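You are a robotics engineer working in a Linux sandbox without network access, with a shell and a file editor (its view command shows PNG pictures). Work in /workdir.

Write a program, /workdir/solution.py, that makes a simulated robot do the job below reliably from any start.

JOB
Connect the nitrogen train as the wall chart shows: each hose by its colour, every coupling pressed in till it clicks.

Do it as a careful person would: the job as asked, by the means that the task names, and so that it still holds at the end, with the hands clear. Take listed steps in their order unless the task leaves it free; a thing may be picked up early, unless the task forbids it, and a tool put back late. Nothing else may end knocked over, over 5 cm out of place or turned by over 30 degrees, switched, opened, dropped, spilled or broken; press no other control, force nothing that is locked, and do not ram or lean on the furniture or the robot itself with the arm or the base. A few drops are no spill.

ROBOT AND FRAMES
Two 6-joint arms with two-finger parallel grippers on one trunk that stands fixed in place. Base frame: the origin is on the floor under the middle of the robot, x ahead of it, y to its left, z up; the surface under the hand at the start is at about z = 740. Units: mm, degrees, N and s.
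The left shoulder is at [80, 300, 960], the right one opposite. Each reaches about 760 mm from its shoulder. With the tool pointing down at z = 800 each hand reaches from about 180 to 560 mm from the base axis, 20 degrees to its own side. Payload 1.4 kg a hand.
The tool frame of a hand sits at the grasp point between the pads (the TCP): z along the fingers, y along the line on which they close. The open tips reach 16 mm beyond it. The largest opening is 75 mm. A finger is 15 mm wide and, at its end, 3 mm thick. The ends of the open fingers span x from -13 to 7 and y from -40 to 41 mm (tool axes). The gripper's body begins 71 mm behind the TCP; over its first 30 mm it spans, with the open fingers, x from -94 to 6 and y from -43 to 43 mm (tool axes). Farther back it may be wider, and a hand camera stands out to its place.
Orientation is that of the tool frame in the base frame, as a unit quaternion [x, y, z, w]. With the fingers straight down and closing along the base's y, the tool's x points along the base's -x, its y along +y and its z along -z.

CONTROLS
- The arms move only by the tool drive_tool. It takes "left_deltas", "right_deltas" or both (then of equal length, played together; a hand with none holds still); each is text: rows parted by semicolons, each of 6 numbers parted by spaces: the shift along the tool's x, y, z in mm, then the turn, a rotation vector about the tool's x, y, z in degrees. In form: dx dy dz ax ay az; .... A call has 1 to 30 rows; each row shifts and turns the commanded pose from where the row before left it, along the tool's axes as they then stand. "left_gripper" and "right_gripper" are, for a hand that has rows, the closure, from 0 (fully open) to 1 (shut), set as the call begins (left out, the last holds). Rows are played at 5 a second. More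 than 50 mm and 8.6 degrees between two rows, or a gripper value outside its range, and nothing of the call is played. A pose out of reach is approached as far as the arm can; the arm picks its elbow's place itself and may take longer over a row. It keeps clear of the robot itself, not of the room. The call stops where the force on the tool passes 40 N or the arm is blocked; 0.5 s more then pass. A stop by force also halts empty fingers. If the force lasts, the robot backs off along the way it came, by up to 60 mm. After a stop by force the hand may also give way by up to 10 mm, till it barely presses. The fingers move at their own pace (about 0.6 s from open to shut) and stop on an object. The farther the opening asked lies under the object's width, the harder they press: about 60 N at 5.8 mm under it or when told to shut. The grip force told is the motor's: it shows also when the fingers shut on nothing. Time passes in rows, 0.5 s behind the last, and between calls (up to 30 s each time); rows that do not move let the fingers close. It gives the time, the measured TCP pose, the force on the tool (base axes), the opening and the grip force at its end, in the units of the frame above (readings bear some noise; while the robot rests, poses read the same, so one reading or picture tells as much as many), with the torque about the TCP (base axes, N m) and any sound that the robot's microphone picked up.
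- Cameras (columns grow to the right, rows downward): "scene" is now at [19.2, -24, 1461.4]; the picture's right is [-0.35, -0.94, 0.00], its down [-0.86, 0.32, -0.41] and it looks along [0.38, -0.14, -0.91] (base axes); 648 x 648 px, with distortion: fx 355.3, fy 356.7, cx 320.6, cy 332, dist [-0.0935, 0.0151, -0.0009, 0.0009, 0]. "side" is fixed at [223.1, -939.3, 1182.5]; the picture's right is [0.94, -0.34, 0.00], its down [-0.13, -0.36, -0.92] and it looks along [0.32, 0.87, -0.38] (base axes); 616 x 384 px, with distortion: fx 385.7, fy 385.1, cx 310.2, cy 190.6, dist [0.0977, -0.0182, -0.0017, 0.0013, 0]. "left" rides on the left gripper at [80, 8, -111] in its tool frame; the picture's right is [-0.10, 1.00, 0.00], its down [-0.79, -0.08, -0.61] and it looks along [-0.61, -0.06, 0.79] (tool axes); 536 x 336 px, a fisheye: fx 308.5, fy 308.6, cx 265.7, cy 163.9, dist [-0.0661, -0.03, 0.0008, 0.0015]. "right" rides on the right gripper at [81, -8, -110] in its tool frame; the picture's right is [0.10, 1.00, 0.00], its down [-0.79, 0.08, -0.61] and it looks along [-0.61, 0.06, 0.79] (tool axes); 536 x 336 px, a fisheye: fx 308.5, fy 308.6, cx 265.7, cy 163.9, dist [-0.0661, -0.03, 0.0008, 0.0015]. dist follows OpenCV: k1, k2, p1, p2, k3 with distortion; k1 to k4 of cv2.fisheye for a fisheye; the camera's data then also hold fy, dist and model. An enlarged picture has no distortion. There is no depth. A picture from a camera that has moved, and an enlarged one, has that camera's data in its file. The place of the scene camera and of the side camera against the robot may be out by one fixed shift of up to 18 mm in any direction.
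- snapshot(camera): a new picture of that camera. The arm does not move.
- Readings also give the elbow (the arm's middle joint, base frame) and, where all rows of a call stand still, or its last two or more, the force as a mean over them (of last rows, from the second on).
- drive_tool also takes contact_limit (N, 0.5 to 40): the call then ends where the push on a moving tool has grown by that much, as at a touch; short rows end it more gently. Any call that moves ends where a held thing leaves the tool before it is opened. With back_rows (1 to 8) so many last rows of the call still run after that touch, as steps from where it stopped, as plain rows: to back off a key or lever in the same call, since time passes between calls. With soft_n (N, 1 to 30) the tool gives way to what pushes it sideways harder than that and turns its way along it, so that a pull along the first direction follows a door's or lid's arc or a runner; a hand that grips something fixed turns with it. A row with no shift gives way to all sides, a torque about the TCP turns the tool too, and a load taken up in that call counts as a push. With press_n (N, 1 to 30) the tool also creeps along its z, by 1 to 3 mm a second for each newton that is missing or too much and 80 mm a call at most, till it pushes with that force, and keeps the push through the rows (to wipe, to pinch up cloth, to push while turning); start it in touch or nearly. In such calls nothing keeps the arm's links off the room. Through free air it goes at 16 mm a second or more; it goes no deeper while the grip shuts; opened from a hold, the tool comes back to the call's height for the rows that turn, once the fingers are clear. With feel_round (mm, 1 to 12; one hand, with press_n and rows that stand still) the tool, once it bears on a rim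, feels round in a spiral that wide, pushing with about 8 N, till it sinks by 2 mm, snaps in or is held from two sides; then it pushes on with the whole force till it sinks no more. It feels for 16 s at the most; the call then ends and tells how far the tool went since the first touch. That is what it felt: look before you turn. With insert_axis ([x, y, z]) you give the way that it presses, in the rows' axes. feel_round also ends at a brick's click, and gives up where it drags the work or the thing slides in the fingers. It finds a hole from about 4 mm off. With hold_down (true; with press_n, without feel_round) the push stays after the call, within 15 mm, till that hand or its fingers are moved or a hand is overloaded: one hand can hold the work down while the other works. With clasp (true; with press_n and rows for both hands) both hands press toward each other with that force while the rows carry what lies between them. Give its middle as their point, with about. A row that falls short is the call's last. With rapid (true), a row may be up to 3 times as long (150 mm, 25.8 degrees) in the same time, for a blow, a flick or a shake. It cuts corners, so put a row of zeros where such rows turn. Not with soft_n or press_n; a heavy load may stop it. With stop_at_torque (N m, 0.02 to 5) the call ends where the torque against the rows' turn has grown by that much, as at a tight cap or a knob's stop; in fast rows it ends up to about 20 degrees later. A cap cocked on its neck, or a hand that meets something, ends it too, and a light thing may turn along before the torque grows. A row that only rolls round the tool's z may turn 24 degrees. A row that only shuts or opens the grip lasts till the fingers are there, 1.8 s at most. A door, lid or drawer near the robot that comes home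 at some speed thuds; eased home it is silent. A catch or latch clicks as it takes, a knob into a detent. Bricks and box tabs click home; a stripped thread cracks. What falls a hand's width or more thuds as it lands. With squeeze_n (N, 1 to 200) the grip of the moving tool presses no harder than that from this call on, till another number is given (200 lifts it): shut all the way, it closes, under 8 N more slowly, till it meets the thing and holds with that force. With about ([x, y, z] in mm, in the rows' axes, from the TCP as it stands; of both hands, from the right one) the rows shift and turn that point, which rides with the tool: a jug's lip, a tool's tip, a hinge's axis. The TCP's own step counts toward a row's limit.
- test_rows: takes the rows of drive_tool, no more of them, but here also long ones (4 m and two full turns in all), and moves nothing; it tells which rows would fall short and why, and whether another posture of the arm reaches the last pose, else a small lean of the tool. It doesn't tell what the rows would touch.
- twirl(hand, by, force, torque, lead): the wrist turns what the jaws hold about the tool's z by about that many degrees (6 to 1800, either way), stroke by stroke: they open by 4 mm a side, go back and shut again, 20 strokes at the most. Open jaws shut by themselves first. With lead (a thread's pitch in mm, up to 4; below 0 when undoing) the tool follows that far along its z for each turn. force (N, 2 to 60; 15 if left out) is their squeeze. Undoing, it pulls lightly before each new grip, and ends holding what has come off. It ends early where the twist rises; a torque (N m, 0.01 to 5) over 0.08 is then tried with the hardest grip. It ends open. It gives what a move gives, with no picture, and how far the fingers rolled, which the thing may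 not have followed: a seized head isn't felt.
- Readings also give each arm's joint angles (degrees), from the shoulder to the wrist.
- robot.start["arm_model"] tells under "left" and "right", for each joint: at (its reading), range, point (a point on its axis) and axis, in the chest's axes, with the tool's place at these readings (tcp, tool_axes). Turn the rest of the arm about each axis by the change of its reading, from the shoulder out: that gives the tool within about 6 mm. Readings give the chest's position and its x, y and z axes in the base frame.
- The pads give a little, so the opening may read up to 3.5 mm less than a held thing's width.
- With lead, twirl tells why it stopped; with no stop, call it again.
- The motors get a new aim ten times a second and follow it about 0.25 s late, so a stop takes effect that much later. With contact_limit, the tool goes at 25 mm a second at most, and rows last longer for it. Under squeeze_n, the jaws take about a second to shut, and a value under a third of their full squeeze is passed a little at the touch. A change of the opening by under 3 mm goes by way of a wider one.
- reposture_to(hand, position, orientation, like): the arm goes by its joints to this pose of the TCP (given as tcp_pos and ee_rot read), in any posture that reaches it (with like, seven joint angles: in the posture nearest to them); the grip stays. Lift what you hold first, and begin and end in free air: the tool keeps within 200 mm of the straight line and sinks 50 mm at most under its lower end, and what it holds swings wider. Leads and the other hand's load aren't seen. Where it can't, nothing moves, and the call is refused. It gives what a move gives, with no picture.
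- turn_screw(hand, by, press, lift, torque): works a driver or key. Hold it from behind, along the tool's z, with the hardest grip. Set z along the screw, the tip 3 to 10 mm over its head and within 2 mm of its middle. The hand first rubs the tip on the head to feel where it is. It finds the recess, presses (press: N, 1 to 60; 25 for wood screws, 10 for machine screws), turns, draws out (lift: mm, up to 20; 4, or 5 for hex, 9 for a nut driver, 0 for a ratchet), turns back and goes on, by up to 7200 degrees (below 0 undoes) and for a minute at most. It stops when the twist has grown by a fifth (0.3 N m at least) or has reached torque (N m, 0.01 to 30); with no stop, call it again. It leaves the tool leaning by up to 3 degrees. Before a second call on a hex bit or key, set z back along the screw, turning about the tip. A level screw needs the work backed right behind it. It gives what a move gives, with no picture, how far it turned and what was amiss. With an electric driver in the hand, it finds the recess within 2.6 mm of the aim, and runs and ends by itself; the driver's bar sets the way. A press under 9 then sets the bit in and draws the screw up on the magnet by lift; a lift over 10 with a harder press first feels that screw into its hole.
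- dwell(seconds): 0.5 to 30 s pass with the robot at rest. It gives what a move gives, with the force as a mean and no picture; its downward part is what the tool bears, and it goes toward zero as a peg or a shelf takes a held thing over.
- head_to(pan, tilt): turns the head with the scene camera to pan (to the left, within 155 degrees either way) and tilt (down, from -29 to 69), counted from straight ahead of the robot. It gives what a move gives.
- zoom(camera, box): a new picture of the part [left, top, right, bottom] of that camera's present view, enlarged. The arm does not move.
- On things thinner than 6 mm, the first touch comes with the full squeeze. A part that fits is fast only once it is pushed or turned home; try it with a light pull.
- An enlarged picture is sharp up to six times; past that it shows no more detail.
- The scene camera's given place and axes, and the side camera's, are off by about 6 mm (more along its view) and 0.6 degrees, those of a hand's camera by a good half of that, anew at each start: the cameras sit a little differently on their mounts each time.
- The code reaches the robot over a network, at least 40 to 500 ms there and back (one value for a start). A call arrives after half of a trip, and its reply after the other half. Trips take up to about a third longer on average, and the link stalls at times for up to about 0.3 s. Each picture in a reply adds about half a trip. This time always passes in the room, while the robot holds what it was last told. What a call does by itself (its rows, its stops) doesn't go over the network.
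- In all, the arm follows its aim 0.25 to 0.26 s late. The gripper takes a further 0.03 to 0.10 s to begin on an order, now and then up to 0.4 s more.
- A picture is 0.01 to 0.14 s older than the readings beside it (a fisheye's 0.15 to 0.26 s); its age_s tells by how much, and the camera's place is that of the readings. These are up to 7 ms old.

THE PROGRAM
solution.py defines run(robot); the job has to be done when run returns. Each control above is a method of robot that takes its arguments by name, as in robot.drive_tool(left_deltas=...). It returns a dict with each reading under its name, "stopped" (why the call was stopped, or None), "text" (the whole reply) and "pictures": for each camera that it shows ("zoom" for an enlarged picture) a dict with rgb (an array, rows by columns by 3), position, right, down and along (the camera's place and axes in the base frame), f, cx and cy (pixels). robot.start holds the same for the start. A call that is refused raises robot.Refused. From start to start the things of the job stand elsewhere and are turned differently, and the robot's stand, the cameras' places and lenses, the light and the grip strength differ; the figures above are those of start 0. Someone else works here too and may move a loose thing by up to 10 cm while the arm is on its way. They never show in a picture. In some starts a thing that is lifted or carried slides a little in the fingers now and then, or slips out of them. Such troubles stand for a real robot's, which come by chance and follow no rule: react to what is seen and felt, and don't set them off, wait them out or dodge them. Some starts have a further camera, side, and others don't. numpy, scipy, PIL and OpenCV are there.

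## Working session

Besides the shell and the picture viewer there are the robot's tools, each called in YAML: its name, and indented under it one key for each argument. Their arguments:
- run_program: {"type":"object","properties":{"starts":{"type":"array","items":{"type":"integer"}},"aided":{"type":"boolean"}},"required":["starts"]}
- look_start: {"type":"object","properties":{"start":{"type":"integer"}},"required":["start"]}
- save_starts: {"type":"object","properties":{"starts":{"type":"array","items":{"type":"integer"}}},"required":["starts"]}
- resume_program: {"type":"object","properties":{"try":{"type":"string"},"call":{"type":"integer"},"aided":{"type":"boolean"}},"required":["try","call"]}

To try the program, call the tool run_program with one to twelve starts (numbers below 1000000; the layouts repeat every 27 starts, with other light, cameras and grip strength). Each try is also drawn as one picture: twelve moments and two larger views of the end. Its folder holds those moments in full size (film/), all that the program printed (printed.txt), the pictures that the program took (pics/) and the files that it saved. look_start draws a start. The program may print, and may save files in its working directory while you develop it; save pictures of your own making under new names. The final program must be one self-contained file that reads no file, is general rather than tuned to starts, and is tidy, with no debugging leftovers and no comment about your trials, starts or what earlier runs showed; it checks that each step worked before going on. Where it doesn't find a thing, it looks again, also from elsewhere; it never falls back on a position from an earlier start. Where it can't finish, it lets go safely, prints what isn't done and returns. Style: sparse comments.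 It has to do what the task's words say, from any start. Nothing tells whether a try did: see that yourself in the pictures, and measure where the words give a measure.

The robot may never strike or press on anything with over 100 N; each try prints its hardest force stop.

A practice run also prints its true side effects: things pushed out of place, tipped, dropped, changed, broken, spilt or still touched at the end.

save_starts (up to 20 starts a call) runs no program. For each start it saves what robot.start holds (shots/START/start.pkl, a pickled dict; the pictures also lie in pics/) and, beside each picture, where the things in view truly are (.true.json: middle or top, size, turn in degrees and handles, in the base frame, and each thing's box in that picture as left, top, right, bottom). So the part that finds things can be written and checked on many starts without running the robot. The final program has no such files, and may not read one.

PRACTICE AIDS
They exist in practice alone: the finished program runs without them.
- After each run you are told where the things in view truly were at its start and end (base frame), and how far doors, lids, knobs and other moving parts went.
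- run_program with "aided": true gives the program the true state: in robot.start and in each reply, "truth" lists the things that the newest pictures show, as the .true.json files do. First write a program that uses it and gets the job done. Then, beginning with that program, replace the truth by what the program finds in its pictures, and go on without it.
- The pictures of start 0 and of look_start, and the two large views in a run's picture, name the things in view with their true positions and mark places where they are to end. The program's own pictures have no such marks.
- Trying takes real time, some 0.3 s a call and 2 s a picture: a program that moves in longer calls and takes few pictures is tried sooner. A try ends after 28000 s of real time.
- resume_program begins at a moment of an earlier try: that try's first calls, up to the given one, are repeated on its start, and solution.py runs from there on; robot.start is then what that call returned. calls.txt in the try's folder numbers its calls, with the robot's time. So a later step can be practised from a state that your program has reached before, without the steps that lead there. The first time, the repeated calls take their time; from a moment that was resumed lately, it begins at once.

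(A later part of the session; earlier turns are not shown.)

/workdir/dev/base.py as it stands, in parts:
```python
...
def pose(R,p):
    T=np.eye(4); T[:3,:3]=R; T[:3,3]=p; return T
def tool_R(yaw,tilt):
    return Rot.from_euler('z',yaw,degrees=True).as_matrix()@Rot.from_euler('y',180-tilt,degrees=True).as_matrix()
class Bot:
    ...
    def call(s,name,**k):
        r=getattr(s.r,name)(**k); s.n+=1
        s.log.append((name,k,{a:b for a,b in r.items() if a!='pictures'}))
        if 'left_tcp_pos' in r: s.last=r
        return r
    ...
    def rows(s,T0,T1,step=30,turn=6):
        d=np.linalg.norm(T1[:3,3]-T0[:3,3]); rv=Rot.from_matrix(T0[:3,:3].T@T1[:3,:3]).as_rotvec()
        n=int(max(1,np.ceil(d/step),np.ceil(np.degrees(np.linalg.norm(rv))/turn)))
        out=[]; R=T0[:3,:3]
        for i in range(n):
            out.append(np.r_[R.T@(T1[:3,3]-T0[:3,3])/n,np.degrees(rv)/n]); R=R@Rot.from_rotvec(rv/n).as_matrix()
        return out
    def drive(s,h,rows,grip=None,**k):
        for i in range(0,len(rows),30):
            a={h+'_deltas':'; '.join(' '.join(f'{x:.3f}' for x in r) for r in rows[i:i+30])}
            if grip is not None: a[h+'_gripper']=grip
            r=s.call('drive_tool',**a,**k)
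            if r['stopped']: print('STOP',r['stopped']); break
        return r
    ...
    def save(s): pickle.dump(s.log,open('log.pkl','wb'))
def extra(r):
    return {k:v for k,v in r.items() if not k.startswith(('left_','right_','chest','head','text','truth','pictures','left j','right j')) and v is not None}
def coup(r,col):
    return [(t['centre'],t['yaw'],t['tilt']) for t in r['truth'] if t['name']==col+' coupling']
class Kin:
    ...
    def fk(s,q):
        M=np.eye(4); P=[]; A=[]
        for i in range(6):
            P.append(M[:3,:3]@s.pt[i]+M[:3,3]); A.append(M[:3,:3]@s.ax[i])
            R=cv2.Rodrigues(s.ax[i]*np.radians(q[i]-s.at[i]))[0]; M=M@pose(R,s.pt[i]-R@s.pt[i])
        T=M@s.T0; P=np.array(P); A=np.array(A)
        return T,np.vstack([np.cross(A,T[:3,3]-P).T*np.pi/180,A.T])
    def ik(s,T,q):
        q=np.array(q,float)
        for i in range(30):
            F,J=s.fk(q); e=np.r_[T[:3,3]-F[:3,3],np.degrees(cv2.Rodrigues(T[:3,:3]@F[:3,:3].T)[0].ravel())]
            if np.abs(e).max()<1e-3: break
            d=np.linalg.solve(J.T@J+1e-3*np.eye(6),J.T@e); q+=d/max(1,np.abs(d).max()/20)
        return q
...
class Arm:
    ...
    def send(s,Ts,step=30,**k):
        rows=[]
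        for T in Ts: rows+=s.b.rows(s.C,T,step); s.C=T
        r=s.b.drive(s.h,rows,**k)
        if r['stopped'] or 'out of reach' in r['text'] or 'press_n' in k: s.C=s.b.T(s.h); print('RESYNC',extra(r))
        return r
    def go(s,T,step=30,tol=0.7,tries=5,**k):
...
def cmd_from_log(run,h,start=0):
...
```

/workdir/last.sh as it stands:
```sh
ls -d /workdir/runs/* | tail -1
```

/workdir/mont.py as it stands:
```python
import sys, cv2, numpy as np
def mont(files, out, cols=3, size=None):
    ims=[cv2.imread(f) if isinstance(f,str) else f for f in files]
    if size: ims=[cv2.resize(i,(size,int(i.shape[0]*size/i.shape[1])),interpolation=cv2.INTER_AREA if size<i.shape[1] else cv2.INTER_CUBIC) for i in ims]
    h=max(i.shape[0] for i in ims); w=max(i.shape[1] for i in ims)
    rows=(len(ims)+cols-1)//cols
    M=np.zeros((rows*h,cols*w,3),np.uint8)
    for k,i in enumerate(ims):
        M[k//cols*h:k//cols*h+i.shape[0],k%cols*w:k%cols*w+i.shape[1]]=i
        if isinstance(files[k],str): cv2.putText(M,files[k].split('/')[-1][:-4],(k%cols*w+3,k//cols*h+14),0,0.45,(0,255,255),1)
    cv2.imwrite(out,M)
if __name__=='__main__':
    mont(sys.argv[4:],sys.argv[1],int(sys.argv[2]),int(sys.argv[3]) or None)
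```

```bash
cd /workdir; cat > dev/e5.py <<'EOF'
KP=np.array([80,80,80,10,10,10.])
def run(robot):
    np.set_printoptions(precision=2)
    b=Bot(robot); h='left'; st=pickle.load(open('/workdir/shots/0/start.pkl','rb'))
    r=b.call('dwell',seconds=0.5)
    A=Arm(b,h,st); A.C=cmd_from_log('009_start0',h); C0=A.C.copy(); R=b.T(h)[:3,:3]
    T=C0.copy(); T[:3,3]+=[10,0,-4]; A.send([T],step=3)
    for F in (3,6,9,12,15,18,21,24,27,30,15,0):
        q=A.K.ik(pose(R,b.T(h)[:3,3]),A.q()); J=A.K.fk(q)[1]
        tau=J[:3].T@[F,0,0]*180/np.pi/1000
        T=A.K.fk(q+np.degrees(tau/KP))[0]
        r=A.send([T,T,T],step=5)
        print(F,b.T(h)[:3,3],np.degrees(Rot.from_matrix(b.T(h)[:3,:3]@R.T).as_rotvec()),'F',r[h+'_force'],r[h+'_wrist_torque'],coup(r,'red')[1],extra(r))
    b.call('zoom',camera=h,box=[188,70,348,230])
    r=b.call('zoom',camera='side',box=[220,160,320,222])
    r=b.drive(h,[np.zeros(6)]*4,grip=0.6); print(coup(r,'red'))
    T=b.T(h); T[:3,3]+=[-15,0,40]; r=A.go(T,tries=1); print(coup(r,'red'))
    b.call('zoom',camera=h,box=[188,20,348,180])
    r=b.call('zoom',camera='side',box=[220,160,320,222])
    T=b.T(h); T[:3,3]+=[-50,300,150]; r=A.go(T,tries=1); print(coup(r,'red'))
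    r=b.call('zoom',camera='scene',box=[180,250,420,450])
    r=b.call('zoom',camera='scene',box=[290,250,398,358])
    b.save()
EOF
cat dev/base.py dev/e5.py > solution.py
```

```text
(no output)
```

resume_program:
  try: "runs/009_start0"
  call: 27
  aided: true

```text
start 0: the program ran to its end; ended at 80 s after 23 calls; force stops 0; side effects: none; picture: runs/012_start0/film.png
truly, at the start (base frame, mm): blue hose middle [230.0, 51.0, 743.0]; blue coupling middle [332.0, 77.0, 747.0], turned -90.0 degrees; blue coupling middle [332.0, 27.0, 747.0], turned -89.0 degrees; red hose middle [329.0, 166.0, 743.0]; red coupling middle [434.0, 165.0, 747.0], turned -105.0 degrees; red coupling middle [421.0, 116.0, 747.0], turned -105.0 degrees; yellow hose middle [261.0, -318.0, 743.0]; yellow coupling middle [346.0, -256.0, 747.0], turned -68.0 degrees; yellow coupling middle [364.0, -303.0, 747.0], turned -68.0 degrees; green hose middle [301.0, -46.0, 743.0]; green coupling middle [404.0, -68.0, 747.0], turned -116.0 degrees; green coupling middle [381.0, -113.0, 747.0], turned -116.0 degrees; black hose middle [287.0, -476.0, 743.0]; black coupling middle [366.0, -407.0, 747.0], turned -63.0 degrees; black coupling middle [389.0, -452.0, 747.0], turned -62.0 degrees
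truly, at the end (base frame, mm): blue hose middle [234.0, 47.0, 743.0]; blue coupling middle [335.0, 50.0, 747.0], turned -100.0 degrees; blue coupling middle [332.0, 27.0, 747.0], turned -89.0 degrees; red hose middle [325.0, -12.0, 760.0]; red coupling middle [388.0, 102.0, 748.0], turned -47.0 degrees; red coupling middle [448.0, -56.0, 782.0], turned -90.0 degrees; yellow hose middle [261.0, -318.0, 743.0]; yellow coupling middle [346.0, -256.0, 747.0], turned -68.0 degrees; yellow coupling middle [364.0, -303.0, 747.0], turned -68.0 degrees; green hose middle [301.0, -46.0, 743.0]; green coupling middle [404.0, -68.0, 747.0], turned -116.0 degrees; green coupling middle [381.0, -113.0, 747.0], turned -116.0 degrees; black hose middle [287.0, -476.0, 743.0]; black coupling middle [366.0, -407.0, 747.0], turned -63.0 degrees; black coupling middle [389.0, -452.0, 747.0], turned -62.0 degrees
locked; the commanded pose is now the measured one'}
24 [434.2 -59.  796.1] [-0.95  1.45 -1.35] F [-1.5, -0.4, -0.2] [-0.04, 0.07, -0.02] ([448.0, -57.0, 782.0], -90.0, 90) {'stopped': 'stopped in row 7 (left hand): the arm was blocked; the commanded pose is now the measured one', 'time': 49.0, 'stops so far': 1, 'stopped in row 7 (left hand)': 'the arm was blocked; the commanded pose is now the measured one'}
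STOP stopped in row 30 (left hand): the arm was blocked; the commanded pose is now the measured one
RESYNC {'stopped': 'stopped in row 30 (left hand): the arm was blocked; the commanded pose is now the measured one', 'time': 56.2, 'stops so far': 2, 'stopped in row 30 (left hand)': 'the arm was blocked; the commanded pose is now the measured one'}
27 [434.2 -58.8 796.4] [-2.71  1.56 -0.93] F [-0.4, 1.3, -3.5] [-0.01, 0.06, -0.06] ([448.0, -57.0, 782.0], -90.0, 89) {'stopped': 'stopped in row 30 (left hand): the arm was blocked; the commanded pose is now the measured one', 'time': 56.2, 'stops so far': 2, 'stopped in row 30 (left hand)': 'the arm was blocked; the commanded pose is now the measured one'}
STOP stopped in row 30 (left hand): the arm was blocked; the commanded pose is now the measured one
RESYNC {'stopped': 'stopped in row 30 (left hand): the arm was blocked; the commanded pose is now the measured one', 'time': 63.4, 'stops so far': 3, 'stopped in row 30 (left hand)': 'the arm was blocked; the commanded pose is now the measured one'}
30 [433.9 -58.8 796. ] [-4.14  0.69 -0.74] F [0.3, -1.2, -1.2] [-0.02, 0.08, -0.07] ([448.0, -57.0, 782.0], -90.0, 90) {'stopped': 'stopped in row 30 (left hand): the arm was blocked; the commanded pose is now the measured one', 'time': 63.4, 'stops so far': 3, 'stopped in row 30 (left hand)': 'the arm was blocked; the commanded pose is now the measured one'}
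15 [437.9 -56.7 797.5] [-1.06 -0.72  0.21] F [-15.4, 3.5, -4.9] [-0.03, 0.25, -0.18] ([448.0, -57.0, 782.0], -90.0, 90) {'time': 68.4, 'stops so far': 3}
0 [433.8 -59.3 796. ] [-0.52  0.25 -0.57] F [-3.6, 1.8, -0.4] [-0.09, 0.02, -0.08] ([448.0, -57.0, 782.0], -90.0, 90) {'time': 73.0, 'stops so far': 3}
[([389.0, 102.0, 748.0], -47.0, 86), ([448.0, -57.0, 782.0], -90.0, 90)]
   18 0 err [ 3.6  4.7 -1.2] [ 0.82 -1.74  1.06] F [2.2, -2.7, -0.4]
[([388.0, 102.0, 748.0], -47.0, 86), ([448.0, -56.0, 782.0], -90.0, 90)]
   21 0 err [-5.3 -1.2  7. ] [ 0.88 -2.21  1.21] F [2.4, -1.1, 1.1]
[([388.0, 102.0, 748.0], -47.0, 86), ([448.0, -56.0, 782.0], -90.0, 90)]
```

```bash
cd /workdir; d=$(sh last.sh); python3 mont.py v/a.png 3 536 $(ls $d/pics/*.png | tail -6)
```

```text
(no output)
```

View /workdir/v/a.png

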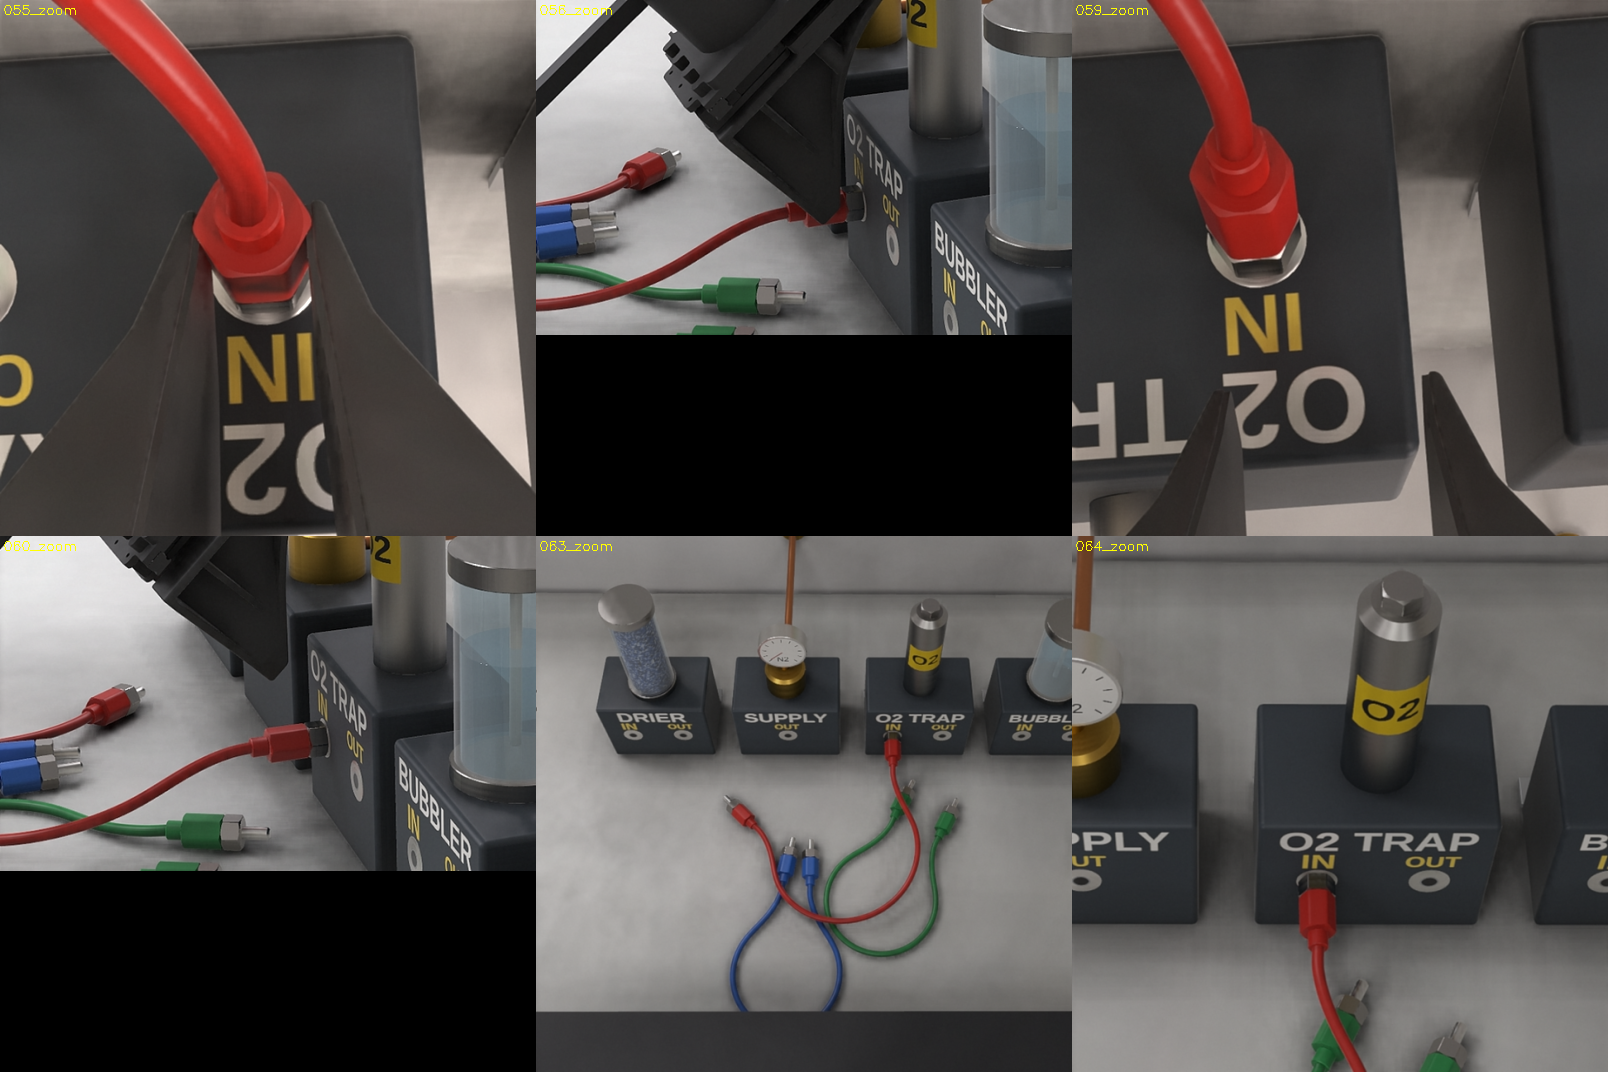

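```bash
cd /workdir; head -8 $(sh last.sh)/printed.txt | cut -c1-420
```

```text
3 [422.7 -60.7 794.9] [-0.36 -0.25 -0.02] F [-2.9, 2.0, -1.2] [-0.01, 0.06, -0.04] ([438.0, -57.0, 781.0], -88.0, 92) {'time': 34.2}
6 [425.  -60.  795.4] [-0.49 -0.36  0.3 ] F [-3.2, 1.1, -1.5] [0.01, 0.13, -0.06] ([439.0, -57.0, 781.0], -88.0, 92) {'time': 36.1}
9 [428.9 -59.6 795.7] [-0.72 -0.61  0.59] F [-7.6, 2.3, -3.1] [-0.07, 0.12, -0.02] ([442.0, -57.0, 781.0], -88.0, 92) {'time': 38.2}
12 [431.3 -58.7 796. ] [-0.72 -0.87  0.59] F [-9.9, 0.5, -3.1] [-0.03, 0.17, 0.01] ([443.0, -57.0, 781.0], -88.0, 92) {'time': 40.3}
15 [433.8 -57.7 796.7] [-0.42 -0.62  0.45] F [-14.2, 0.4, -0.5] [0.06, 0.2, -0.01] ([445.0, -57.0, 781.0], -89.0, 91) {'time': 42.4}
18 [438.2 -57.1 796.9] [-0.72 -1.13  0.59] F [-14.8, 0.7, -1.1] [-0.01, 0.25, -0.05] ([448.0, -57.0, 781.0], -89.0, 92) {'time': 44.4, 'heard': 'snap'}
21 [439.7 -56.  797.5] [-0.4  -0.62  0.09] F [-22.5, 2.8, -0.8] [-0.06, 0.2, -0.02] ([448.0, -57.0, 782.0], -89.0, 91) {'time': 46.5}
STOP stopped in row 7 (left hand): the arm was blocked; the commanded pose is now the measured one
```

```bash
cd /workdir; cat > dev/e6.py <<'EOF'
def project(c,P):
    X=(np.atleast_2d(P)-c['position'])@np.array([c['right'],c['down'],c['along']]).T
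    x=X[:,:2]/X[:,2:]; r2=(x**2).sum(1)[:,None]; k=c['dist']
    x=x*(1+k[0]*r2+k[1]*r2**2)
    return x*[c['f'],c['fy']]+[c['cx'],c['cy']]
def run(robot):
    b=Bot(robot); rows={}
    for h,s in (('left',1),('right',-1)):
        rows[h]=b.rows(b.T(h),pose(tool_R(s*55,5),[200,s*500,1030]))
    n=max(len(v) for v in rows.values())
    b.call('drive_tool',**{h+'_deltas':'; '.join(' '.join(f'{x:.3f}' for x in r) for r in v+[np.zeros(6)]*(n-len(v))) for h,v in rows.items()})
    b.call('head_to',pan=-8,tilt=58)
    c=b.call('snapshot',camera='scene')['pictures']['scene']
    for y in (260,-80,-420):
        u=project(c,[410,y,760])[0]; w=c['f']*0.26
        b.call('zoom',camera='scene',box=[int(u[0]-w),int(u[1]-w),int(u[0]+w),int(u[1]+w)])
    b.save()
EOF
cat dev/base.py dev/e6.py > solution.py
```

```text
(no output)
```

run_program:
  starts: [0,1,2,4,5,6,8,11,16,19,20,21]

```text
start 0: the program ran to its end; ended at 5 s after 6 calls; force stops 0; side effects: none; picture: runs/013_start0/film.png
truly, at the start (base frame, mm): blue hose middle [230.0, 51.0, 743.0]; blue coupling middle [332.0, 77.0, 747.0], turned -90.0 degrees; blue coupling middle [332.0, 27.0, 747.0], turned -89.0 degrees; red hose middle [329.0, 166.0, 743.0]; red coupling middle [434.0, 165.0, 747.0], turned -105.0 degrees; red coupling middle [421.0, 116.0, 747.0], turned -105.0 degrees; yellow hose middle [261.0, -318.0, 743.0]; yellow coupling middle [346.0, -256.0, 747.0], turned -68.0 degrees; yellow coupling middle [364.0, -303.0, 747.0], turned -68.0 degrees; green hose middle [301.0, -46.0, 743.0]; green coupling middle [404.0, -68.0, 747.0], turned -116.0 degrees; green coupling middle [381.0, -113.0, 747.0], turned -116.0 degrees; black hose middle [287.0, -476.0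, 743.0]; black coupling middle [366.0, -407.0, 747.0], turned -63.0 degrees; black coupling middle [389.0, -452.0, 747.0], turned -62.0 degrees
truly, at the end (base frame, mm): blue hose middle [230.0, 51.0, 743.0]; blue coupling middle [332.0, 77.0, 747.0], turned -90.0 degrees; blue coupling middle [332.0, 27.0, 747.0], turned -89.0 degrees; red hose middle [329.0, 166.0, 743.0]; red coupling middle [434.0, 165.0, 747.0], turned -105.0 degrees; red coupling middle [421.0, 116.0, 747.0], turned -105.0 degrees; yellow hose middle [261.0, -318.0, 743.0]; yellow coupling middle [346.0, -256.0, 747.0], turned -68.0 degrees; yellow coupling middle [364.0, -303.0, 747.0], turned -68.0 degrees; green hose middle [301.0, -46.0, 743.0]; green coupling middle [404.0, -68.0, 747.0], turned -116.0 degrees; green coupling middle [381.0, -113.0, 747.0], turned -116.0 degrees; black hose middle [287.0, -476.0, 743.0]; black coupling middle [366.0, -407.0, 747.0], turned -63.0 degrees; black coupling middle [389.0, -452.0, 747.0], turned -62.0 degrees; funnel middle [-60.0, 690.0, 962.0], turned -160.0 degrees

start 1: the program ran to its end; ended at 5 s after 6 calls; force stops 0; side effects: none; picture: runs/013_start1/film.png
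truly, at the start (base frame, mm): blue hose middle [350.0, 27.0, 745.0]; blue coupling middle [427.0, 89.0, 747.0], turned -67.0 degrees; blue coupling middle [457.0, 52.0, 748.0], turned -66.0 degrees; red hose middle [377.0, 196.0, 743.0]; red coupling middle [457.0, 264.0, 747.0], turned -64.0 degrees; red coupling middle [479.0, 220.0, 747.0], turned -63.0 degrees; yellow hose middle [317.0, -224.0, 743.0]; yellow coupling middle [419.0, -212.0, 747.0], turned -98.0 degrees; yellow coupling middle [418.0, -262.0, 747.0], turned -99.0 degrees; green hose middle [354.0, 9.0, 745.0]; green coupling middle [463.0, -26.0, 747.0], turned -117.0 degrees; green coupling middle [412.0, -75.0, 747.0], turned -129.0 degrees; black hose middle [343.0, -354.0, 743.0]; black coupling middle [452.0, -347.0, 747.0], turned -98.0 degrees; black coupling middle [436.0, -394.0, 747.0], turned -99.0 degrees
truly, at the end (base frame, mm): blue hose middle [350.0, 27.0, 745.0]; blue coupling middle [427.0, 89.0, 747.0], turned -67.0 degrees; blue coupling middle [457.0, 52.0, 748.0], turned -66.0 degrees; red hose middle [377.0, 196.0, 743.0]; red coupling middle [457.0, 264.0, 747.0], turned -64.0 degrees; red coupling middle [479.0, 220.0, 747.0], turned -63.0 degrees; yellow hose middle [317.0, -224.0, 743.0]; yellow coupling middle [419.0, -212.0, 747.0], turned -98.0 degrees; yellow coupling middle [418.0, -262.0, 747.0], turned -99.0 degrees; green hose middle [354.0, 9.0, 745.0]; green coupling middle [463.0, -26.0, 747.0], turned -117.0 degrees; green coupling middle [412.0, -75.0, 747.0], turned -129.0 degrees; black hose middle [343.0, -354.0, 743.0]; black coupling middle [452.0, -347.0, 747.0], turned -98.0 degrees; black coupling middle [436.0, -394.0, 747.0], turned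 -99.0 degrees

start 2: the program ran to its end; ended at 5 s after 6 calls; force stops 0; side effects: none; picture: runs/013_start2/film.png
truly, at the start (base frame, mm): blue hose middle [327.0, 83.0, 745.0]; blue coupling middle [396.0, 156.0, 747.0], turned -58.0 degrees; blue coupling middle [428.0, 121.0, 748.0], turned -57.0 degrees; red hose middle [303.0, 301.0, 743.0]; red coupling middle [408.0, 306.0, 747.0], turned -101.0 degrees; red coupling middle [399.0, 257.0, 747.0], turned -101.0 degrees; yellow hose middle [363.0, -130.0, 743.0]; yellow coupling middle [461.0, -90.0, 747.0], turned -82.0 degrees; yellow coupling middle [468.0, -140.0, 747.0], turned -82.0 degrees; green hose middle [327.0, 68.0, 745.0]; green coupling middle [447.0, 36.0, 747.0], turned -115.0 degrees; green coupling middle [349.0, -47.0, 747.0], turned -153.0 degrees; black hose middle [243.0, -331.0, 743.0]; black coupling middle [334.0, -280.0, 747.0], turned -74.0 degrees; black coupling middle [348.0, -328.0, 747.0], turned -74.0 degrees
truly, at the end (base frame, mm): blue hose middle [327.0, 83.0, 745.0]; blue coupling middle [396.0, 156.0, 747.0], turned -58.0 degrees; blue coupling middle [428.0, 121.0, 748.0], turned -57.0 degrees; red hose middle [303.0, 301.0, 743.0]; red coupling middle [408.0, 306.0, 747.0], turned -101.0 degrees; red coupling middle [399.0, 257.0, 747.0], turned -101.0 degrees; yellow hose middle [363.0, -130.0, 743.0]; yellow coupling middle [461.0, -90.0, 747.0], turned -82.0 degrees; yellow coupling middle [468.0, -140.0, 747.0], turned -82.0 degrees; green hose middle [327.0, 68.0, 745.0]; green coupling middle [447.0, 36.0, 747.0], turned -115.0 degrees; green coupling middle [349.0, -47.0, 747.0], turned -153.0 degrees; black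 hose middle [243.0, -331.0, 743.0]; black coupling middle [334.0, -280.0, 747.0], turned -74.0 degrees; black coupling middle [348.0, -328.0, 747.0], turned -74.0 degrees

start 4: the program ran to its end; ended at 5 s after 6 calls; force stops 0; side effects: none; picture: runs/013_start4/film.png
truly, at the start (base frame, mm): blue hose middle [260.0, 145.0, 745.0]; blue coupling middle [333.0, 218.0, 747.0], turned -61.0 degrees; blue coupling middle [370.0, 166.0, 747.0], turned -69.0 degrees; red hose middle [298.0, 308.0, 743.0]; red coupling middle [384.0, 368.0, 747.0], turned -69.0 degrees; red coupling middle [402.0, 321.0, 747.0], turned -69.0 degrees; yellow hose middle [333.0, -121.0, 743.0]; yellow coupling middle [437.0, -139.0, 747.0], turned -114.0 degrees; yellow coupling middle [417.0, -185.0, 747.0], turned -114.0 degrees; green hose middle [241.0, 110.0, 745.0]; green coupling middle [334.0, 57.0, 748.0], turned -131.0 degrees; green coupling middle [300.0, 29.0, 747.0], turned -129.0 degrees; black hose middle [282.0, -317.0, 743.0]; black coupling middle [383.0, -289.0, 747.0], turned -89.0 degrees; black coupling middle [384.0, -339.0, 747.0], turned -89.0 degrees
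truly, at the end (base frame, mm): blue hose middle [260.0, 145.0, 745.0]; blue coupling middle [333.0, 218.0, 747.0], turned -61.0 degrees; blue coupling middle [370.0, 166.0, 747.0], turned -69.0 degrees; red hose middle [298.0, 308.0, 743.0]; red coupling middle [384.0, 368.0, 747.0], turned -69.0 degrees; red coupling middle [402.0, 321.0, 747.0], turned -69.0 degrees; yellow hose middle [333.0, -121.0, 743.0]; yellow coupling middle [437.0, -139.0, 747.0], turned -114.0 degrees; yellow coupling middle [417.0, -185.0, 747.0], turned -114.0 degrees; green hose middle [241.0, 110.0, 745.0]; green coupling middle [334.0, 57.0, 748.0], turned -131.0 degrees; green coupling middle [300.0, 29.0, 747.0], turned -129.0 degrees; black hose middle [282.0, -317.0, 743.0]; black coupling middle [383.0, -289.0, 747.0], turned -89.0 degrees; black coupling middle [384.0, -339.0, 747.0], turned -89.0 degrees

start 5: the program ran to its end; ended at 4 s after 6 calls; force stops 0; side effects: none; picture: runs/013_start5/film.png
truly, at the start (base frame, mm): blue hose middle [391.0, 27.0, 743.0]; blue coupling middle [483.0, 76.0, 747.0], turned -76.0 degrees; blue coupling middle [495.0, 27.0, 747.0], turned -76.0 degrees; red hose middle [370.0, 266.0, 743.0]; red coupling middle [465.0, 222.0, 747.0], turned -129.0 degrees; red coupling middle [433.0, 183.0, 747.0], turned -129.0 degrees; yellow hose middle [430.0, -153.0, 749.0]; yellow coupling middle [534.0, -183.0, 747.0], turned -125.0 degrees; yellow coupling middle [505.0, -224.0, 747.0], turned -125.0 degrees; green hose middle [381.0, -140.0, 743.0]; green coupling middle [454.0, -65.0, 747.0], turned -58.0 degrees; green coupling middle [481.0, -107.0, 747.0], turned -58.0 degrees; black hose middle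 [420.0, -291.0, 743.0]; black coupling middle [524.0, -278.0, 747.0], turned -97.0 degrees; black coupling middle [518.0, -327.0, 747.0], turned -97.0 degrees
truly, at the end (base frame, mm): blue hose middle [391.0, 27.0, 743.0]; blue coupling middle [483.0, 76.0, 747.0], turned -76.0 degrees; blue coupling middle [495.0, 27.0, 747.0], turned -76.0 degrees; red hose middle [370.0, 266.0, 743.0]; red coupling middle [465.0, 222.0, 747.0], turned -129.0 degrees; red coupling middle [433.0, 183.0, 747.0], turned -129.0 degrees; yellow hose middle [430.0, -153.0, 749.0]; yellow coupling middle [534.0, -183.0, 747.0], turned -125.0 degrees; yellow coupling middle [505.0, -224.0, 747.0], turned -125.0 degrees; green hose middle [381.0, -140.0, 743.0]; green coupling middle [454.0, -65.0, 747.0], turned -58.0 degrees; green coupling middle [481.0, -107.0, 747.0], turned -58.0 degrees; black hose middle [420.0, -291.0, 743.0]; black coupling middle [524.0, -278.0, 747.0], turned -97.0 degrees; black coupling middle [518.0, -327.0, 747.0], turned -97.0 degrees; funnel middle [40.0, 740.0, 962.0], turned -160.0 degrees

start 6: the program ran to its end; ended at 4 s after 6 calls; force stops 0; side effects: none; picture: runs/013_start6/film.png
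truly, at the start (base frame, mm): blue hose middle [335.0, 160.0, 751.0]; blue coupling middle [425.0, 221.0, 747.0], turned -69.0 degrees; blue coupling middle [443.0, 174.0, 747.0], turned -69.0 degrees; red hose middle [318.0, 322.0, 743.0]; red coupling middle [399.0, 389.0, 747.0], turned -64.0 degrees; red coupling middle [420.0, 344.0, 747.0], turned -64.0 degrees; yellow hose middle [240.0, -107.0, 745.0]; yellow coupling middle [339.0, -62.0, 747.0], turned -77.0 degrees; yellow coupling middle [339.0, -111.0, 748.0], turned -78.0 degrees; green hose middle [263.0, 145.0, 743.0]; green coupling middle [364.0, 115.0, 747.0], turned -121.0 degrees; green coupling middle [338.0, 72.0, 747.0], turned -121.0 degrees; black hose middle [297.0, -179.0, 743.0]; black coupling middle [393.0, -220.0, 747.0], turned -127.0 degrees; black coupling middle [363.0, -260.0, 747.0], turned -127.0 degrees
truly, at the end (base frame, mm): blue hose middle [335.0, 160.0, 751.0]; blue coupling middle [425.0, 221.0, 747.0], turned -69.0 degrees; blue coupling middle [443.0, 174.0, 747.0], turned -69.0 degrees; red hose middle [318.0, 322.0, 743.0]; red coupling middle [399.0, 389.0, 747.0], turned -64.0 degrees; red coupling middle [420.0, 344.0, 747.0], turned -64.0 degrees; yellow hose middle [240.0, -107.0, 745.0]; yellow coupling middle [339.0, -62.0, 747.0], turned -77.0 degrees; yellow coupling middle [339.0, -111.0, 748.0], turned -78.0 degrees; green hose middle [263.0, 145.0, 743.0]; green coupling middle [364.0, 115.0, 747.0], turned -121.0 degrees; green coupling middle [338.0, 72.0, 747.0], turned -121.0 degrees; black hose middle [297.0, -179.0, 743.0]; black coupling middle [393.0, -220.0, 747.0], turned -127.0 degrees; black coupling middle [363.0, -260.0, 747.0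], turned -127.0 degrees

start 8: the program ran to its end; ended at 6 s after 6 calls; force stops 0; side effects: none; picture: runs/013_start8/film.png
truly, at the start (base frame, mm): blue hose middle [304.0, 76.0, 744.0]; blue coupling middle [402.0, 114.0, 747.0], turned -76.0 degrees; blue coupling middle [366.0, 129.0, 748.0], turned -39.0 degrees; red hose middle [265.0, 263.0, 743.0]; red coupling middle [368.0, 242.0, 747.0], turned -116.0 degrees; red coupling middle [346.0, 197.0, 747.0], turned -116.0 degrees; yellow hose middle [237.0, -177.0, 743.0]; yellow coupling middle [341.0, -193.0, 747.0], turned -112.0 degrees; yellow coupling middle [324.0, -225.0, 747.0], turned -103.0 degrees; green hose middle [354.0, -87.0, 744.0]; green coupling middle [402.0, 15.0, 748.0], turned -38.0 degrees; green coupling middle [442.0, -36.0, 747.0], turned -42.0 degrees; black hose middle [333.0, -307.0, 743.0]; black coupling middle [437.0, -318.0, 747.0], turned -110.0 degrees; black coupling middle [420.0, -365.0, 747.0], turned -109.0 degrees
truly, at the end (base frame, mm): blue hose middle [304.0, 76.0, 744.0]; blue coupling middle [402.0, 114.0, 747.0], turned -76.0 degrees; blue coupling middle [366.0, 129.0, 748.0], turned -39.0 degrees; red hose middle [265.0, 263.0, 743.0]; red coupling middle [368.0, 242.0, 747.0], turned -116.0 degrees; red coupling middle [346.0, 197.0, 747.0], turned -116.0 degrees; yellow hose middle [237.0, -177.0, 743.0]; yellow coupling middle [341.0, -193.0, 747.0], turned -112.0 degrees; yellow coupling middle [324.0, -225.0, 747.0], turned -103.0 degrees; green hose middle [354.0, -87.0, 744.0]; green coupling middle [402.0, 15.0, 748.0], turned -38.0 degrees; green coupling middle [442.0, -36.0, 747.0], turned -42.0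 degrees; black hose middle [333.0, -307.0, 743.0]; black coupling middle [437.0, -318.0, 747.0], turned -110.0 degrees; black coupling middle [420.0, -365.0, 747.0], turned -109.0 degrees

start 11: the program ran to its end; ended at 4 s after 6 calls; force stops 0; side effects: none; picture: runs/013_start11/film.png
truly, at the start (base frame, mm): blue hose middle [365.0, -2.0, 743.0]; blue coupling middle [464.0, 31.0, 747.0], turned -86.0 degrees; blue coupling middle [468.0, -19.0, 747.0], turned -86.0 degrees; red hose middle [430.0, 249.0, 743.0]; red coupling middle [524.0, 296.0, 747.0], turned -77.0 degrees; red coupling middle [535.0, 247.0, 747.0], turned -77.0 degrees; yellow hose middle [339.0, -293.0, 743.0]; yellow coupling middle [437.0, -257.0, 747.0], turned -84.0 degrees; yellow coupling middle [443.0, -307.0, 747.0], turned -84.0 degrees; green hose middle [422.0, -142.0, 743.0]; green coupling middle [520.0, -106.0, 747.0], turned -83.0 degrees; green coupling middle [526.0, -155.0, 747.0], turned -83.0 degrees; black hose middle [401.0, -409.0, 743.0]; black coupling middle [506.0, -415.0, 747.0], turned -107.0 degrees; black coupling middle [491.0, -463.0, 747.0], turned -107.0 degrees
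truly, at the end (base frame, mm): blue hose middle [365.0, -2.0, 743.0]; blue coupling middle [464.0, 31.0, 747.0], turned -86.0 degrees; blue coupling middle [468.0, -19.0, 747.0], turned -86.0 degrees; red hose middle [430.0, 249.0, 743.0]; red coupling middle [524.0, 296.0, 747.0], turned -77.0 degrees; red coupling middle [535.0, 247.0, 747.0], turned -77.0 degrees; yellow hose middle [339.0, -293.0, 743.0]; yellow coupling middle [437.0, -257.0, 747.0], turned -84.0 degrees; yellow coupling middle [443.0, -307.0, 747.0], turned -84.0 degrees; green hose middle [422.0, -142.0, 743.0]; green coupling middle [520.0, -106.0, 747.0], turned -83.0 degrees; green coupling middle [526.0, -155.0, 747.0], turned -83.0 degrees; black hose middle [401.0, -409.0, 743.0]; black coupling middle [506.0, -415.0, 747.0], turned -107.0 degrees; black coupling middle [491.0, -463.0, 747.0], turned -107.0 degrees

start 16: the program ran to its end; ended at 6 s after 6 calls; force stops 0; side effects: none; picture: runs/013_start16/film.png
truly, at the start (base frame, mm): blue hose middle [324.0, -6.0, 743.0]; blue coupling middle [426.0, -30.0, 747.0], turned -117.0 degrees; blue coupling middle [403.0, -74.0, 747.0], turned -117.0 degrees; red hose middle [281.0, 226.0, 743.0]; red coupling middle [381.0, 193.0, 747.0], turned -122.0 degrees; red coupling middle [354.0, 151.0, 747.0], turned -122.0 degrees; yellow hose middle [274.0, -349.0, 743.0]; yellow coupling middle [375.0, -319.0, 747.0], turned -87.0 degrees; yellow coupling middle [377.0, -369.0, 747.0], turned -87.0 degrees; green hose middle [320.0, -199.0, 743.0]; green coupling middle [398.0, -129.0, 747.0], turned -62.0 degrees; green coupling middle [422.0, -174.0, 747.0], turned -62.0 degrees; black hose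 middle [307.0, -468.0, 743.0]; black coupling middle [405.0, -429.0, 747.0], turned -82.0 degrees; black coupling middle [411.0, -479.0, 747.0], turned -82.0 degrees
truly, at the end (base frame, mm): blue hose middle [324.0, -6.0, 743.0]; blue coupling middle [426.0, -30.0, 747.0], turned -117.0 degrees; blue coupling middle [403.0, -74.0, 747.0], turned -117.0 degrees; red hose middle [281.0, 226.0, 743.0]; red coupling middle [381.0, 193.0, 747.0], turned -122.0 degrees; red coupling middle [354.0, 151.0, 747.0], turned -122.0 degrees; yellow hose middle [274.0, -349.0, 743.0]; yellow coupling middle [375.0, -319.0, 747.0], turned -87.0 degrees; yellow coupling middle [377.0, -369.0, 747.0], turned -87.0 degrees; green hose middle [320.0, -199.0, 743.0]; green coupling middle [398.0, -129.0, 747.0], turned -62.0 degrees; green coupling middle [422.0, -174.0, 747.0], turned -62.0 degrees; black hose middle [307.0, -468.0, 743.0]; black coupling middle [405.0, -429.0, 747.0], turned -82.0 degrees; black coupling middle [411.0, -479.0, 747.0], turned -82.0 degrees; funnel middle [-60.0, 690.0, 962.0], turned -160.0 degrees

start 19: the program ran to its end; ended at 7 s after 6 calls; force stops 0; side effects: none; picture: runs/013_start19/film.png
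truly, at the start (base frame, mm): blue hose middle [289.0, 78.0, 743.0]; blue coupling middle [386.0, 98.0, 747.0], turned -90.0 degrees; blue coupling middle [391.0, 78.0, 747.0], turned -79.0 degrees; red hose middle [328.0, 196.0, 743.0]; red coupling middle [425.0, 237.0, 747.0], turned -83.0 degrees; red coupling middle [432.0, 188.0, 747.0], turned -78.0 degrees; yellow hose middle [320.0, -238.0, 746.0]; yellow coupling middle [422.0, -205.0, 747.0], turned -85.0 degrees; yellow coupling middle [420.0, -251.0, 747.0], turned -83.0 degrees; green hose middle [281.0, -31.0, 743.0]; green coupling middle [386.0, -18.0, 747.0], turned -97.0 degrees; green coupling middle [380.0, -68.0, 747.0], turned -97.0 degrees; black hose middle [241.0, -311.0, 743.0]; black coupling middle [349.0, -290.0, 754.0], turned -92.0 degrees; black coupling middle [336.0, -350.0, 747.0], turned -95.0 degrees
truly, at the end (base frame, mm): blue hose middle [289.0, 78.0, 743.0]; blue coupling middle [386.0, 98.0, 747.0], turned -90.0 degrees; blue coupling middle [391.0, 78.0, 747.0], turned -79.0 degrees; red hose middle [328.0, 196.0, 743.0]; red coupling middle [425.0, 237.0, 747.0], turned -83.0 degrees; red coupling middle [432.0, 188.0, 747.0], turned -78.0 degrees; yellow hose middle [320.0, -238.0, 746.0]; yellow coupling middle [422.0, -205.0, 747.0], turned -85.0 degrees; yellow coupling middle [420.0, -251.0, 747.0], turned -83.0 degrees; green hose middle [281.0, -31.0, 743.0]; green coupling middle [386.0, -18.0, 747.0], turned -97.0 degrees; green coupling middle [380.0, -68.0, 747.0], turned -97.0 degrees; black hose middle [241.0, -311.0, 743.0]; black coupling middle [349.0, -290.0, 754.0], turned -92.0 degrees; black coupling middle [336.0, -350.0, 747.0], turned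 -95.0 degrees

start 20: the program ran to its end; ended at 6 s after 6 calls; force stops 0; side effects: none; picture: runs/013_start20/film.png
truly, at the start (base frame, mm): blue hose middle [397.0, 27.0, 743.0]; blue coupling middle [501.0, 29.0, 747.0], turned -103.0 degrees; blue coupling middle [491.0, -20.0, 747.0], turned -103.0 degrees; red hose middle [419.0, 177.0, 743.0]; red coupling middle [493.0, 252.0, 747.0], turned -59.0 degrees; red coupling middle [519.0, 209.0, 747.0], turned -59.0 degrees; yellow hose middle [362.0, -237.0, 745.0]; yellow coupling middle [456.0, -254.0, 747.0], turned -116.0 degrees; yellow coupling middle [455.0, -296.0, 747.0], turned -112.0 degrees; green hose middle [418.0, -162.0, 746.0]; green coupling middle [496.0, -90.0, 747.0], turned -59.0 degrees; green coupling middle [512.0, -126.0, 748.0], turned -56.0 degrees; black hose middle [326.0, -416.0, 743.0]; black coupling middle [420.0, -369.0, 747.0], turned -77.0 degrees; black coupling middle [431.0, -418.0, 747.0], turned -77.0 degrees
truly, at the end (base frame, mm): blue hose middle [397.0, 27.0, 743.0]; blue coupling middle [501.0, 29.0, 747.0], turned -103.0 degrees; blue coupling middle [491.0, -20.0, 747.0], turned -103.0 degrees; red hose middle [419.0, 177.0, 743.0]; red coupling middle [493.0, 252.0, 747.0], turned -59.0 degrees; red coupling middle [519.0, 209.0, 747.0], turned -59.0 degrees; yellow hose middle [362.0, -237.0, 745.0]; yellow coupling middle [456.0, -254.0, 747.0], turned -116.0 degrees; yellow coupling middle [455.0, -296.0, 747.0], turned -112.0 degrees; green hose middle [418.0, -162.0, 746.0]; green coupling middle [496.0, -90.0, 747.0], turned -59.0 degrees; green coupling middle [512.0, -126.0, 748.0], turned -56.0 degrees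; black hose middle [326.0, -416.0, 743.0]; black coupling middle [420.0, -369.0, 747.0], turned -77.0 degrees; black coupling middle [431.0, -418.0, 747.0], turned -77.0 degrees

start 21: the program ran to its end; ended at 6 s after 6 calls; force stops 0; side effects: none; picture: runs/013_start21/film.png
truly, at the start (base frame, mm): blue hose middle [297.0, 71.0, 743.0]; blue coupling middle [391.0, 118.0, 747.0], turned -77.0 degrees; blue coupling middle [402.0, 69.0, 747.0], turned -77.0 degrees; red hose middle [262.0, 270.0, 743.0]; red coupling middle [366.0, 259.0, 747.0], turned -110.0 degrees; red coupling middle [349.0, 212.0, 747.0], turned -110.0 degrees; yellow hose middle [322.0, -171.0, 743.0]; yellow coupling middle [407.0, -231.0, 747.0], turned -137.0 degrees; yellow coupling middle [388.0, -241.0, 747.0], turned -123.0 degrees; green hose middle [289.0, -48.0, 743.0]; green coupling middle [381.0, -3.0, 747.0], turned -78.0 degrees; green coupling middle [394.0, -50.0, 747.0], turned -77.0 degrees; black hose middle [299.0, -327.0, 743.0]; black coupling middle [404.0, -327.0, 747.0], turned -104.0 degrees; black coupling middle [391.0, -376.0, 747.0], turned -104.0 degrees
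truly, at the end (base frame, mm): blue hose middle [297.0, 71.0, 743.0]; blue coupling middle [391.0, 118.0, 747.0], turned -77.0 degrees; blue coupling middle [402.0, 69.0, 747.0], turned -77.0 degrees; red hose middle [262.0, 270.0, 743.0]; red coupling middle [366.0, 259.0, 747.0], turned -110.0 degrees; red coupling middle [349.0, 212.0, 747.0], turned -110.0 degrees; yellow hose middle [322.0, -171.0, 743.0]; yellow coupling middle [407.0, -231.0, 747.0], turned -137.0 degrees; yellow coupling middle [388.0, -241.0, 747.0], turned -123.0 degrees; green hose middle [289.0, -48.0, 743.0]; green coupling middle [381.0, -3.0, 747.0], turned -78.0 degrees; green coupling middle [394.0, -50.0, 747.0], turned -77.0 degrees; black hose middle [299.0, -327.0, 743.0]; black coupling middle [404.0, -327.0, 747.0], turned -104.0 degrees; black coupling middle [391.0, -376.0, 747.0], turned -104.0 degrees; funnel middle [-60.0, 790.0, 962.0], turned -160.0 degrees
```

```bash
cd /workdir; ls runs; ls runs/013*/pics
```

```text
003_start0
004_start0
005_start0
006_start0
007_start0
008_start0
009_start0
010_start0
011_start0
012_start0
013_start0
013_start1
013_start11
013_start16
013_start19
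013_start2
013_start20
013_start21
013_start4
013_start5
013_start6
013_start8
runs/013_start0/pics:
000_left.json
000_left.png
000_right.json
000_right.png
000_scene.json
000_scene.png
000_side.json
000_side.png
003_scene.json
003_scene.png
004_zoom.json
004_zoom.png
005_zoom.json
005_zoom.png
006_zoom.json
006_zoom.png

runs/013_start1/pics:
000_left.json
000_left.png
000_right.json
000_right.png
000_scene.json
000_scene.png
000_side.json
000_side.png
003_scene.json
003_scene.png
004_zoom.json
004_zoom.png
005_zoom.json
005_zoom.png
006_zoom.json
006_zoom.png

runs/013_start11/pics:
000_left.json
000_left.png
000_right.json
000_right.png
000_scene.json
000_scene.png
000_side.json
000_side.png
003_scene.json
003_scene.png
004_zoom.json
004_zoom.png
005_zoom.json
005_zoom.png
006_zoom.json
006_zoom.png

runs/013_start16/pics:
000_left.json
000_left.png
000_right.json
000_right.png
000_scene.json
000_scene.png
000_side.json
000_side.png
003_scene.json
003_scene.png
004_zoom.json
004_zoom.png
005_zoom.json
005_zoom.png
006_zoom.json
006_zoom.png

runs/013_start19/pics:
000_left.json
000_left.png
000_right.json
000_right.png
000_scene.json
000_scene.png
000_side.json
000_side.png
003_scene.json
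003_scene.png
004_zoom.json
004_zoom.png
005_zoom.json
005_zoom.png
006_zoom.json
006_zoom.png

runs/013_start2/pics:
000_left.json
000_left.png
000_right.json
000_right.png
000_scene.json
000_scene.png
000_side.json
000_side.png
003_scene.json
003_scene.png
004_zoom.json
004_zoom.png
005_zoom.json
005_zoom.png
006_zoom.json
006_zoom.png

runs/013_start20/pics:
000_left.json
000_left.png
000_right.json
000_right.png
000_scene.json
000_scene.png
000_side.json
000_side.png
003_scene.json
003_scene.png
004_zoom.json
004_zoom.png
005_zoom.json
005_zoom.png
006_zoom.json
006_zoom.png

runs/013_start21/pics:
000_left.json
000_left.png
000_right.json
000_right.png
000_scene.json
000_scene.png
000_side.json
000_side.png
003_scene.json
003_scene.png
004_zoom.json
004_zoom.png
005_zoom.json
005_zoom.png
006_zoom.json
006_zoom.png

runs/013_start4/pics:
000_left.json
000_left.png
000_right.json
000_right.png
000_scene.json
000_scene.png
000_side.json
000_side.png
003_scene.json
003_scene.png
004_zoom.json
004_zoom.png
005_zoom.json
005_zoom.png
006_zoom.json
006_zoom.png

runs/013_start5/pics:
000_left.json
000_left.png
000_right.json
000_right.png
000_scene.json
000_scene.png
000_side.json
000_side.png
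003_scene.json
003_scene.png
004_zoom.json
004_zoom.png
005_zoom.json
005_zoom.png
006_zoom.json
006_zoom.png

runs/013_start6/pics:
000_left.json
000_left.png
000_right.json
000_right.png
000_scene.json
000_scene.png
000_side.json
000_side.png
003_scene.json
003_scene.png
004_zoom.json
004_zoom.png
005_zoom.json
005_zoom.png
006_zoom.json
006_zoom.png

runs/013_start8/pics:
000_left.json
000_left.png
000_right.json
000_right.png
000_scene.json
000_scene.png
000_side.json
000_side.png
003_scene.json
003_scene.png
004_zoom.json
004_zoom.png
005_zoom.json
005_zoom.png
006_zoom.json
006_zoom.png
```

```bash
cd /workdir
python3 mont.py v/a.png 4 480 runs/013_start{0,11,19}/pics/00[3-6]*.png
```

```text
(no output)
```

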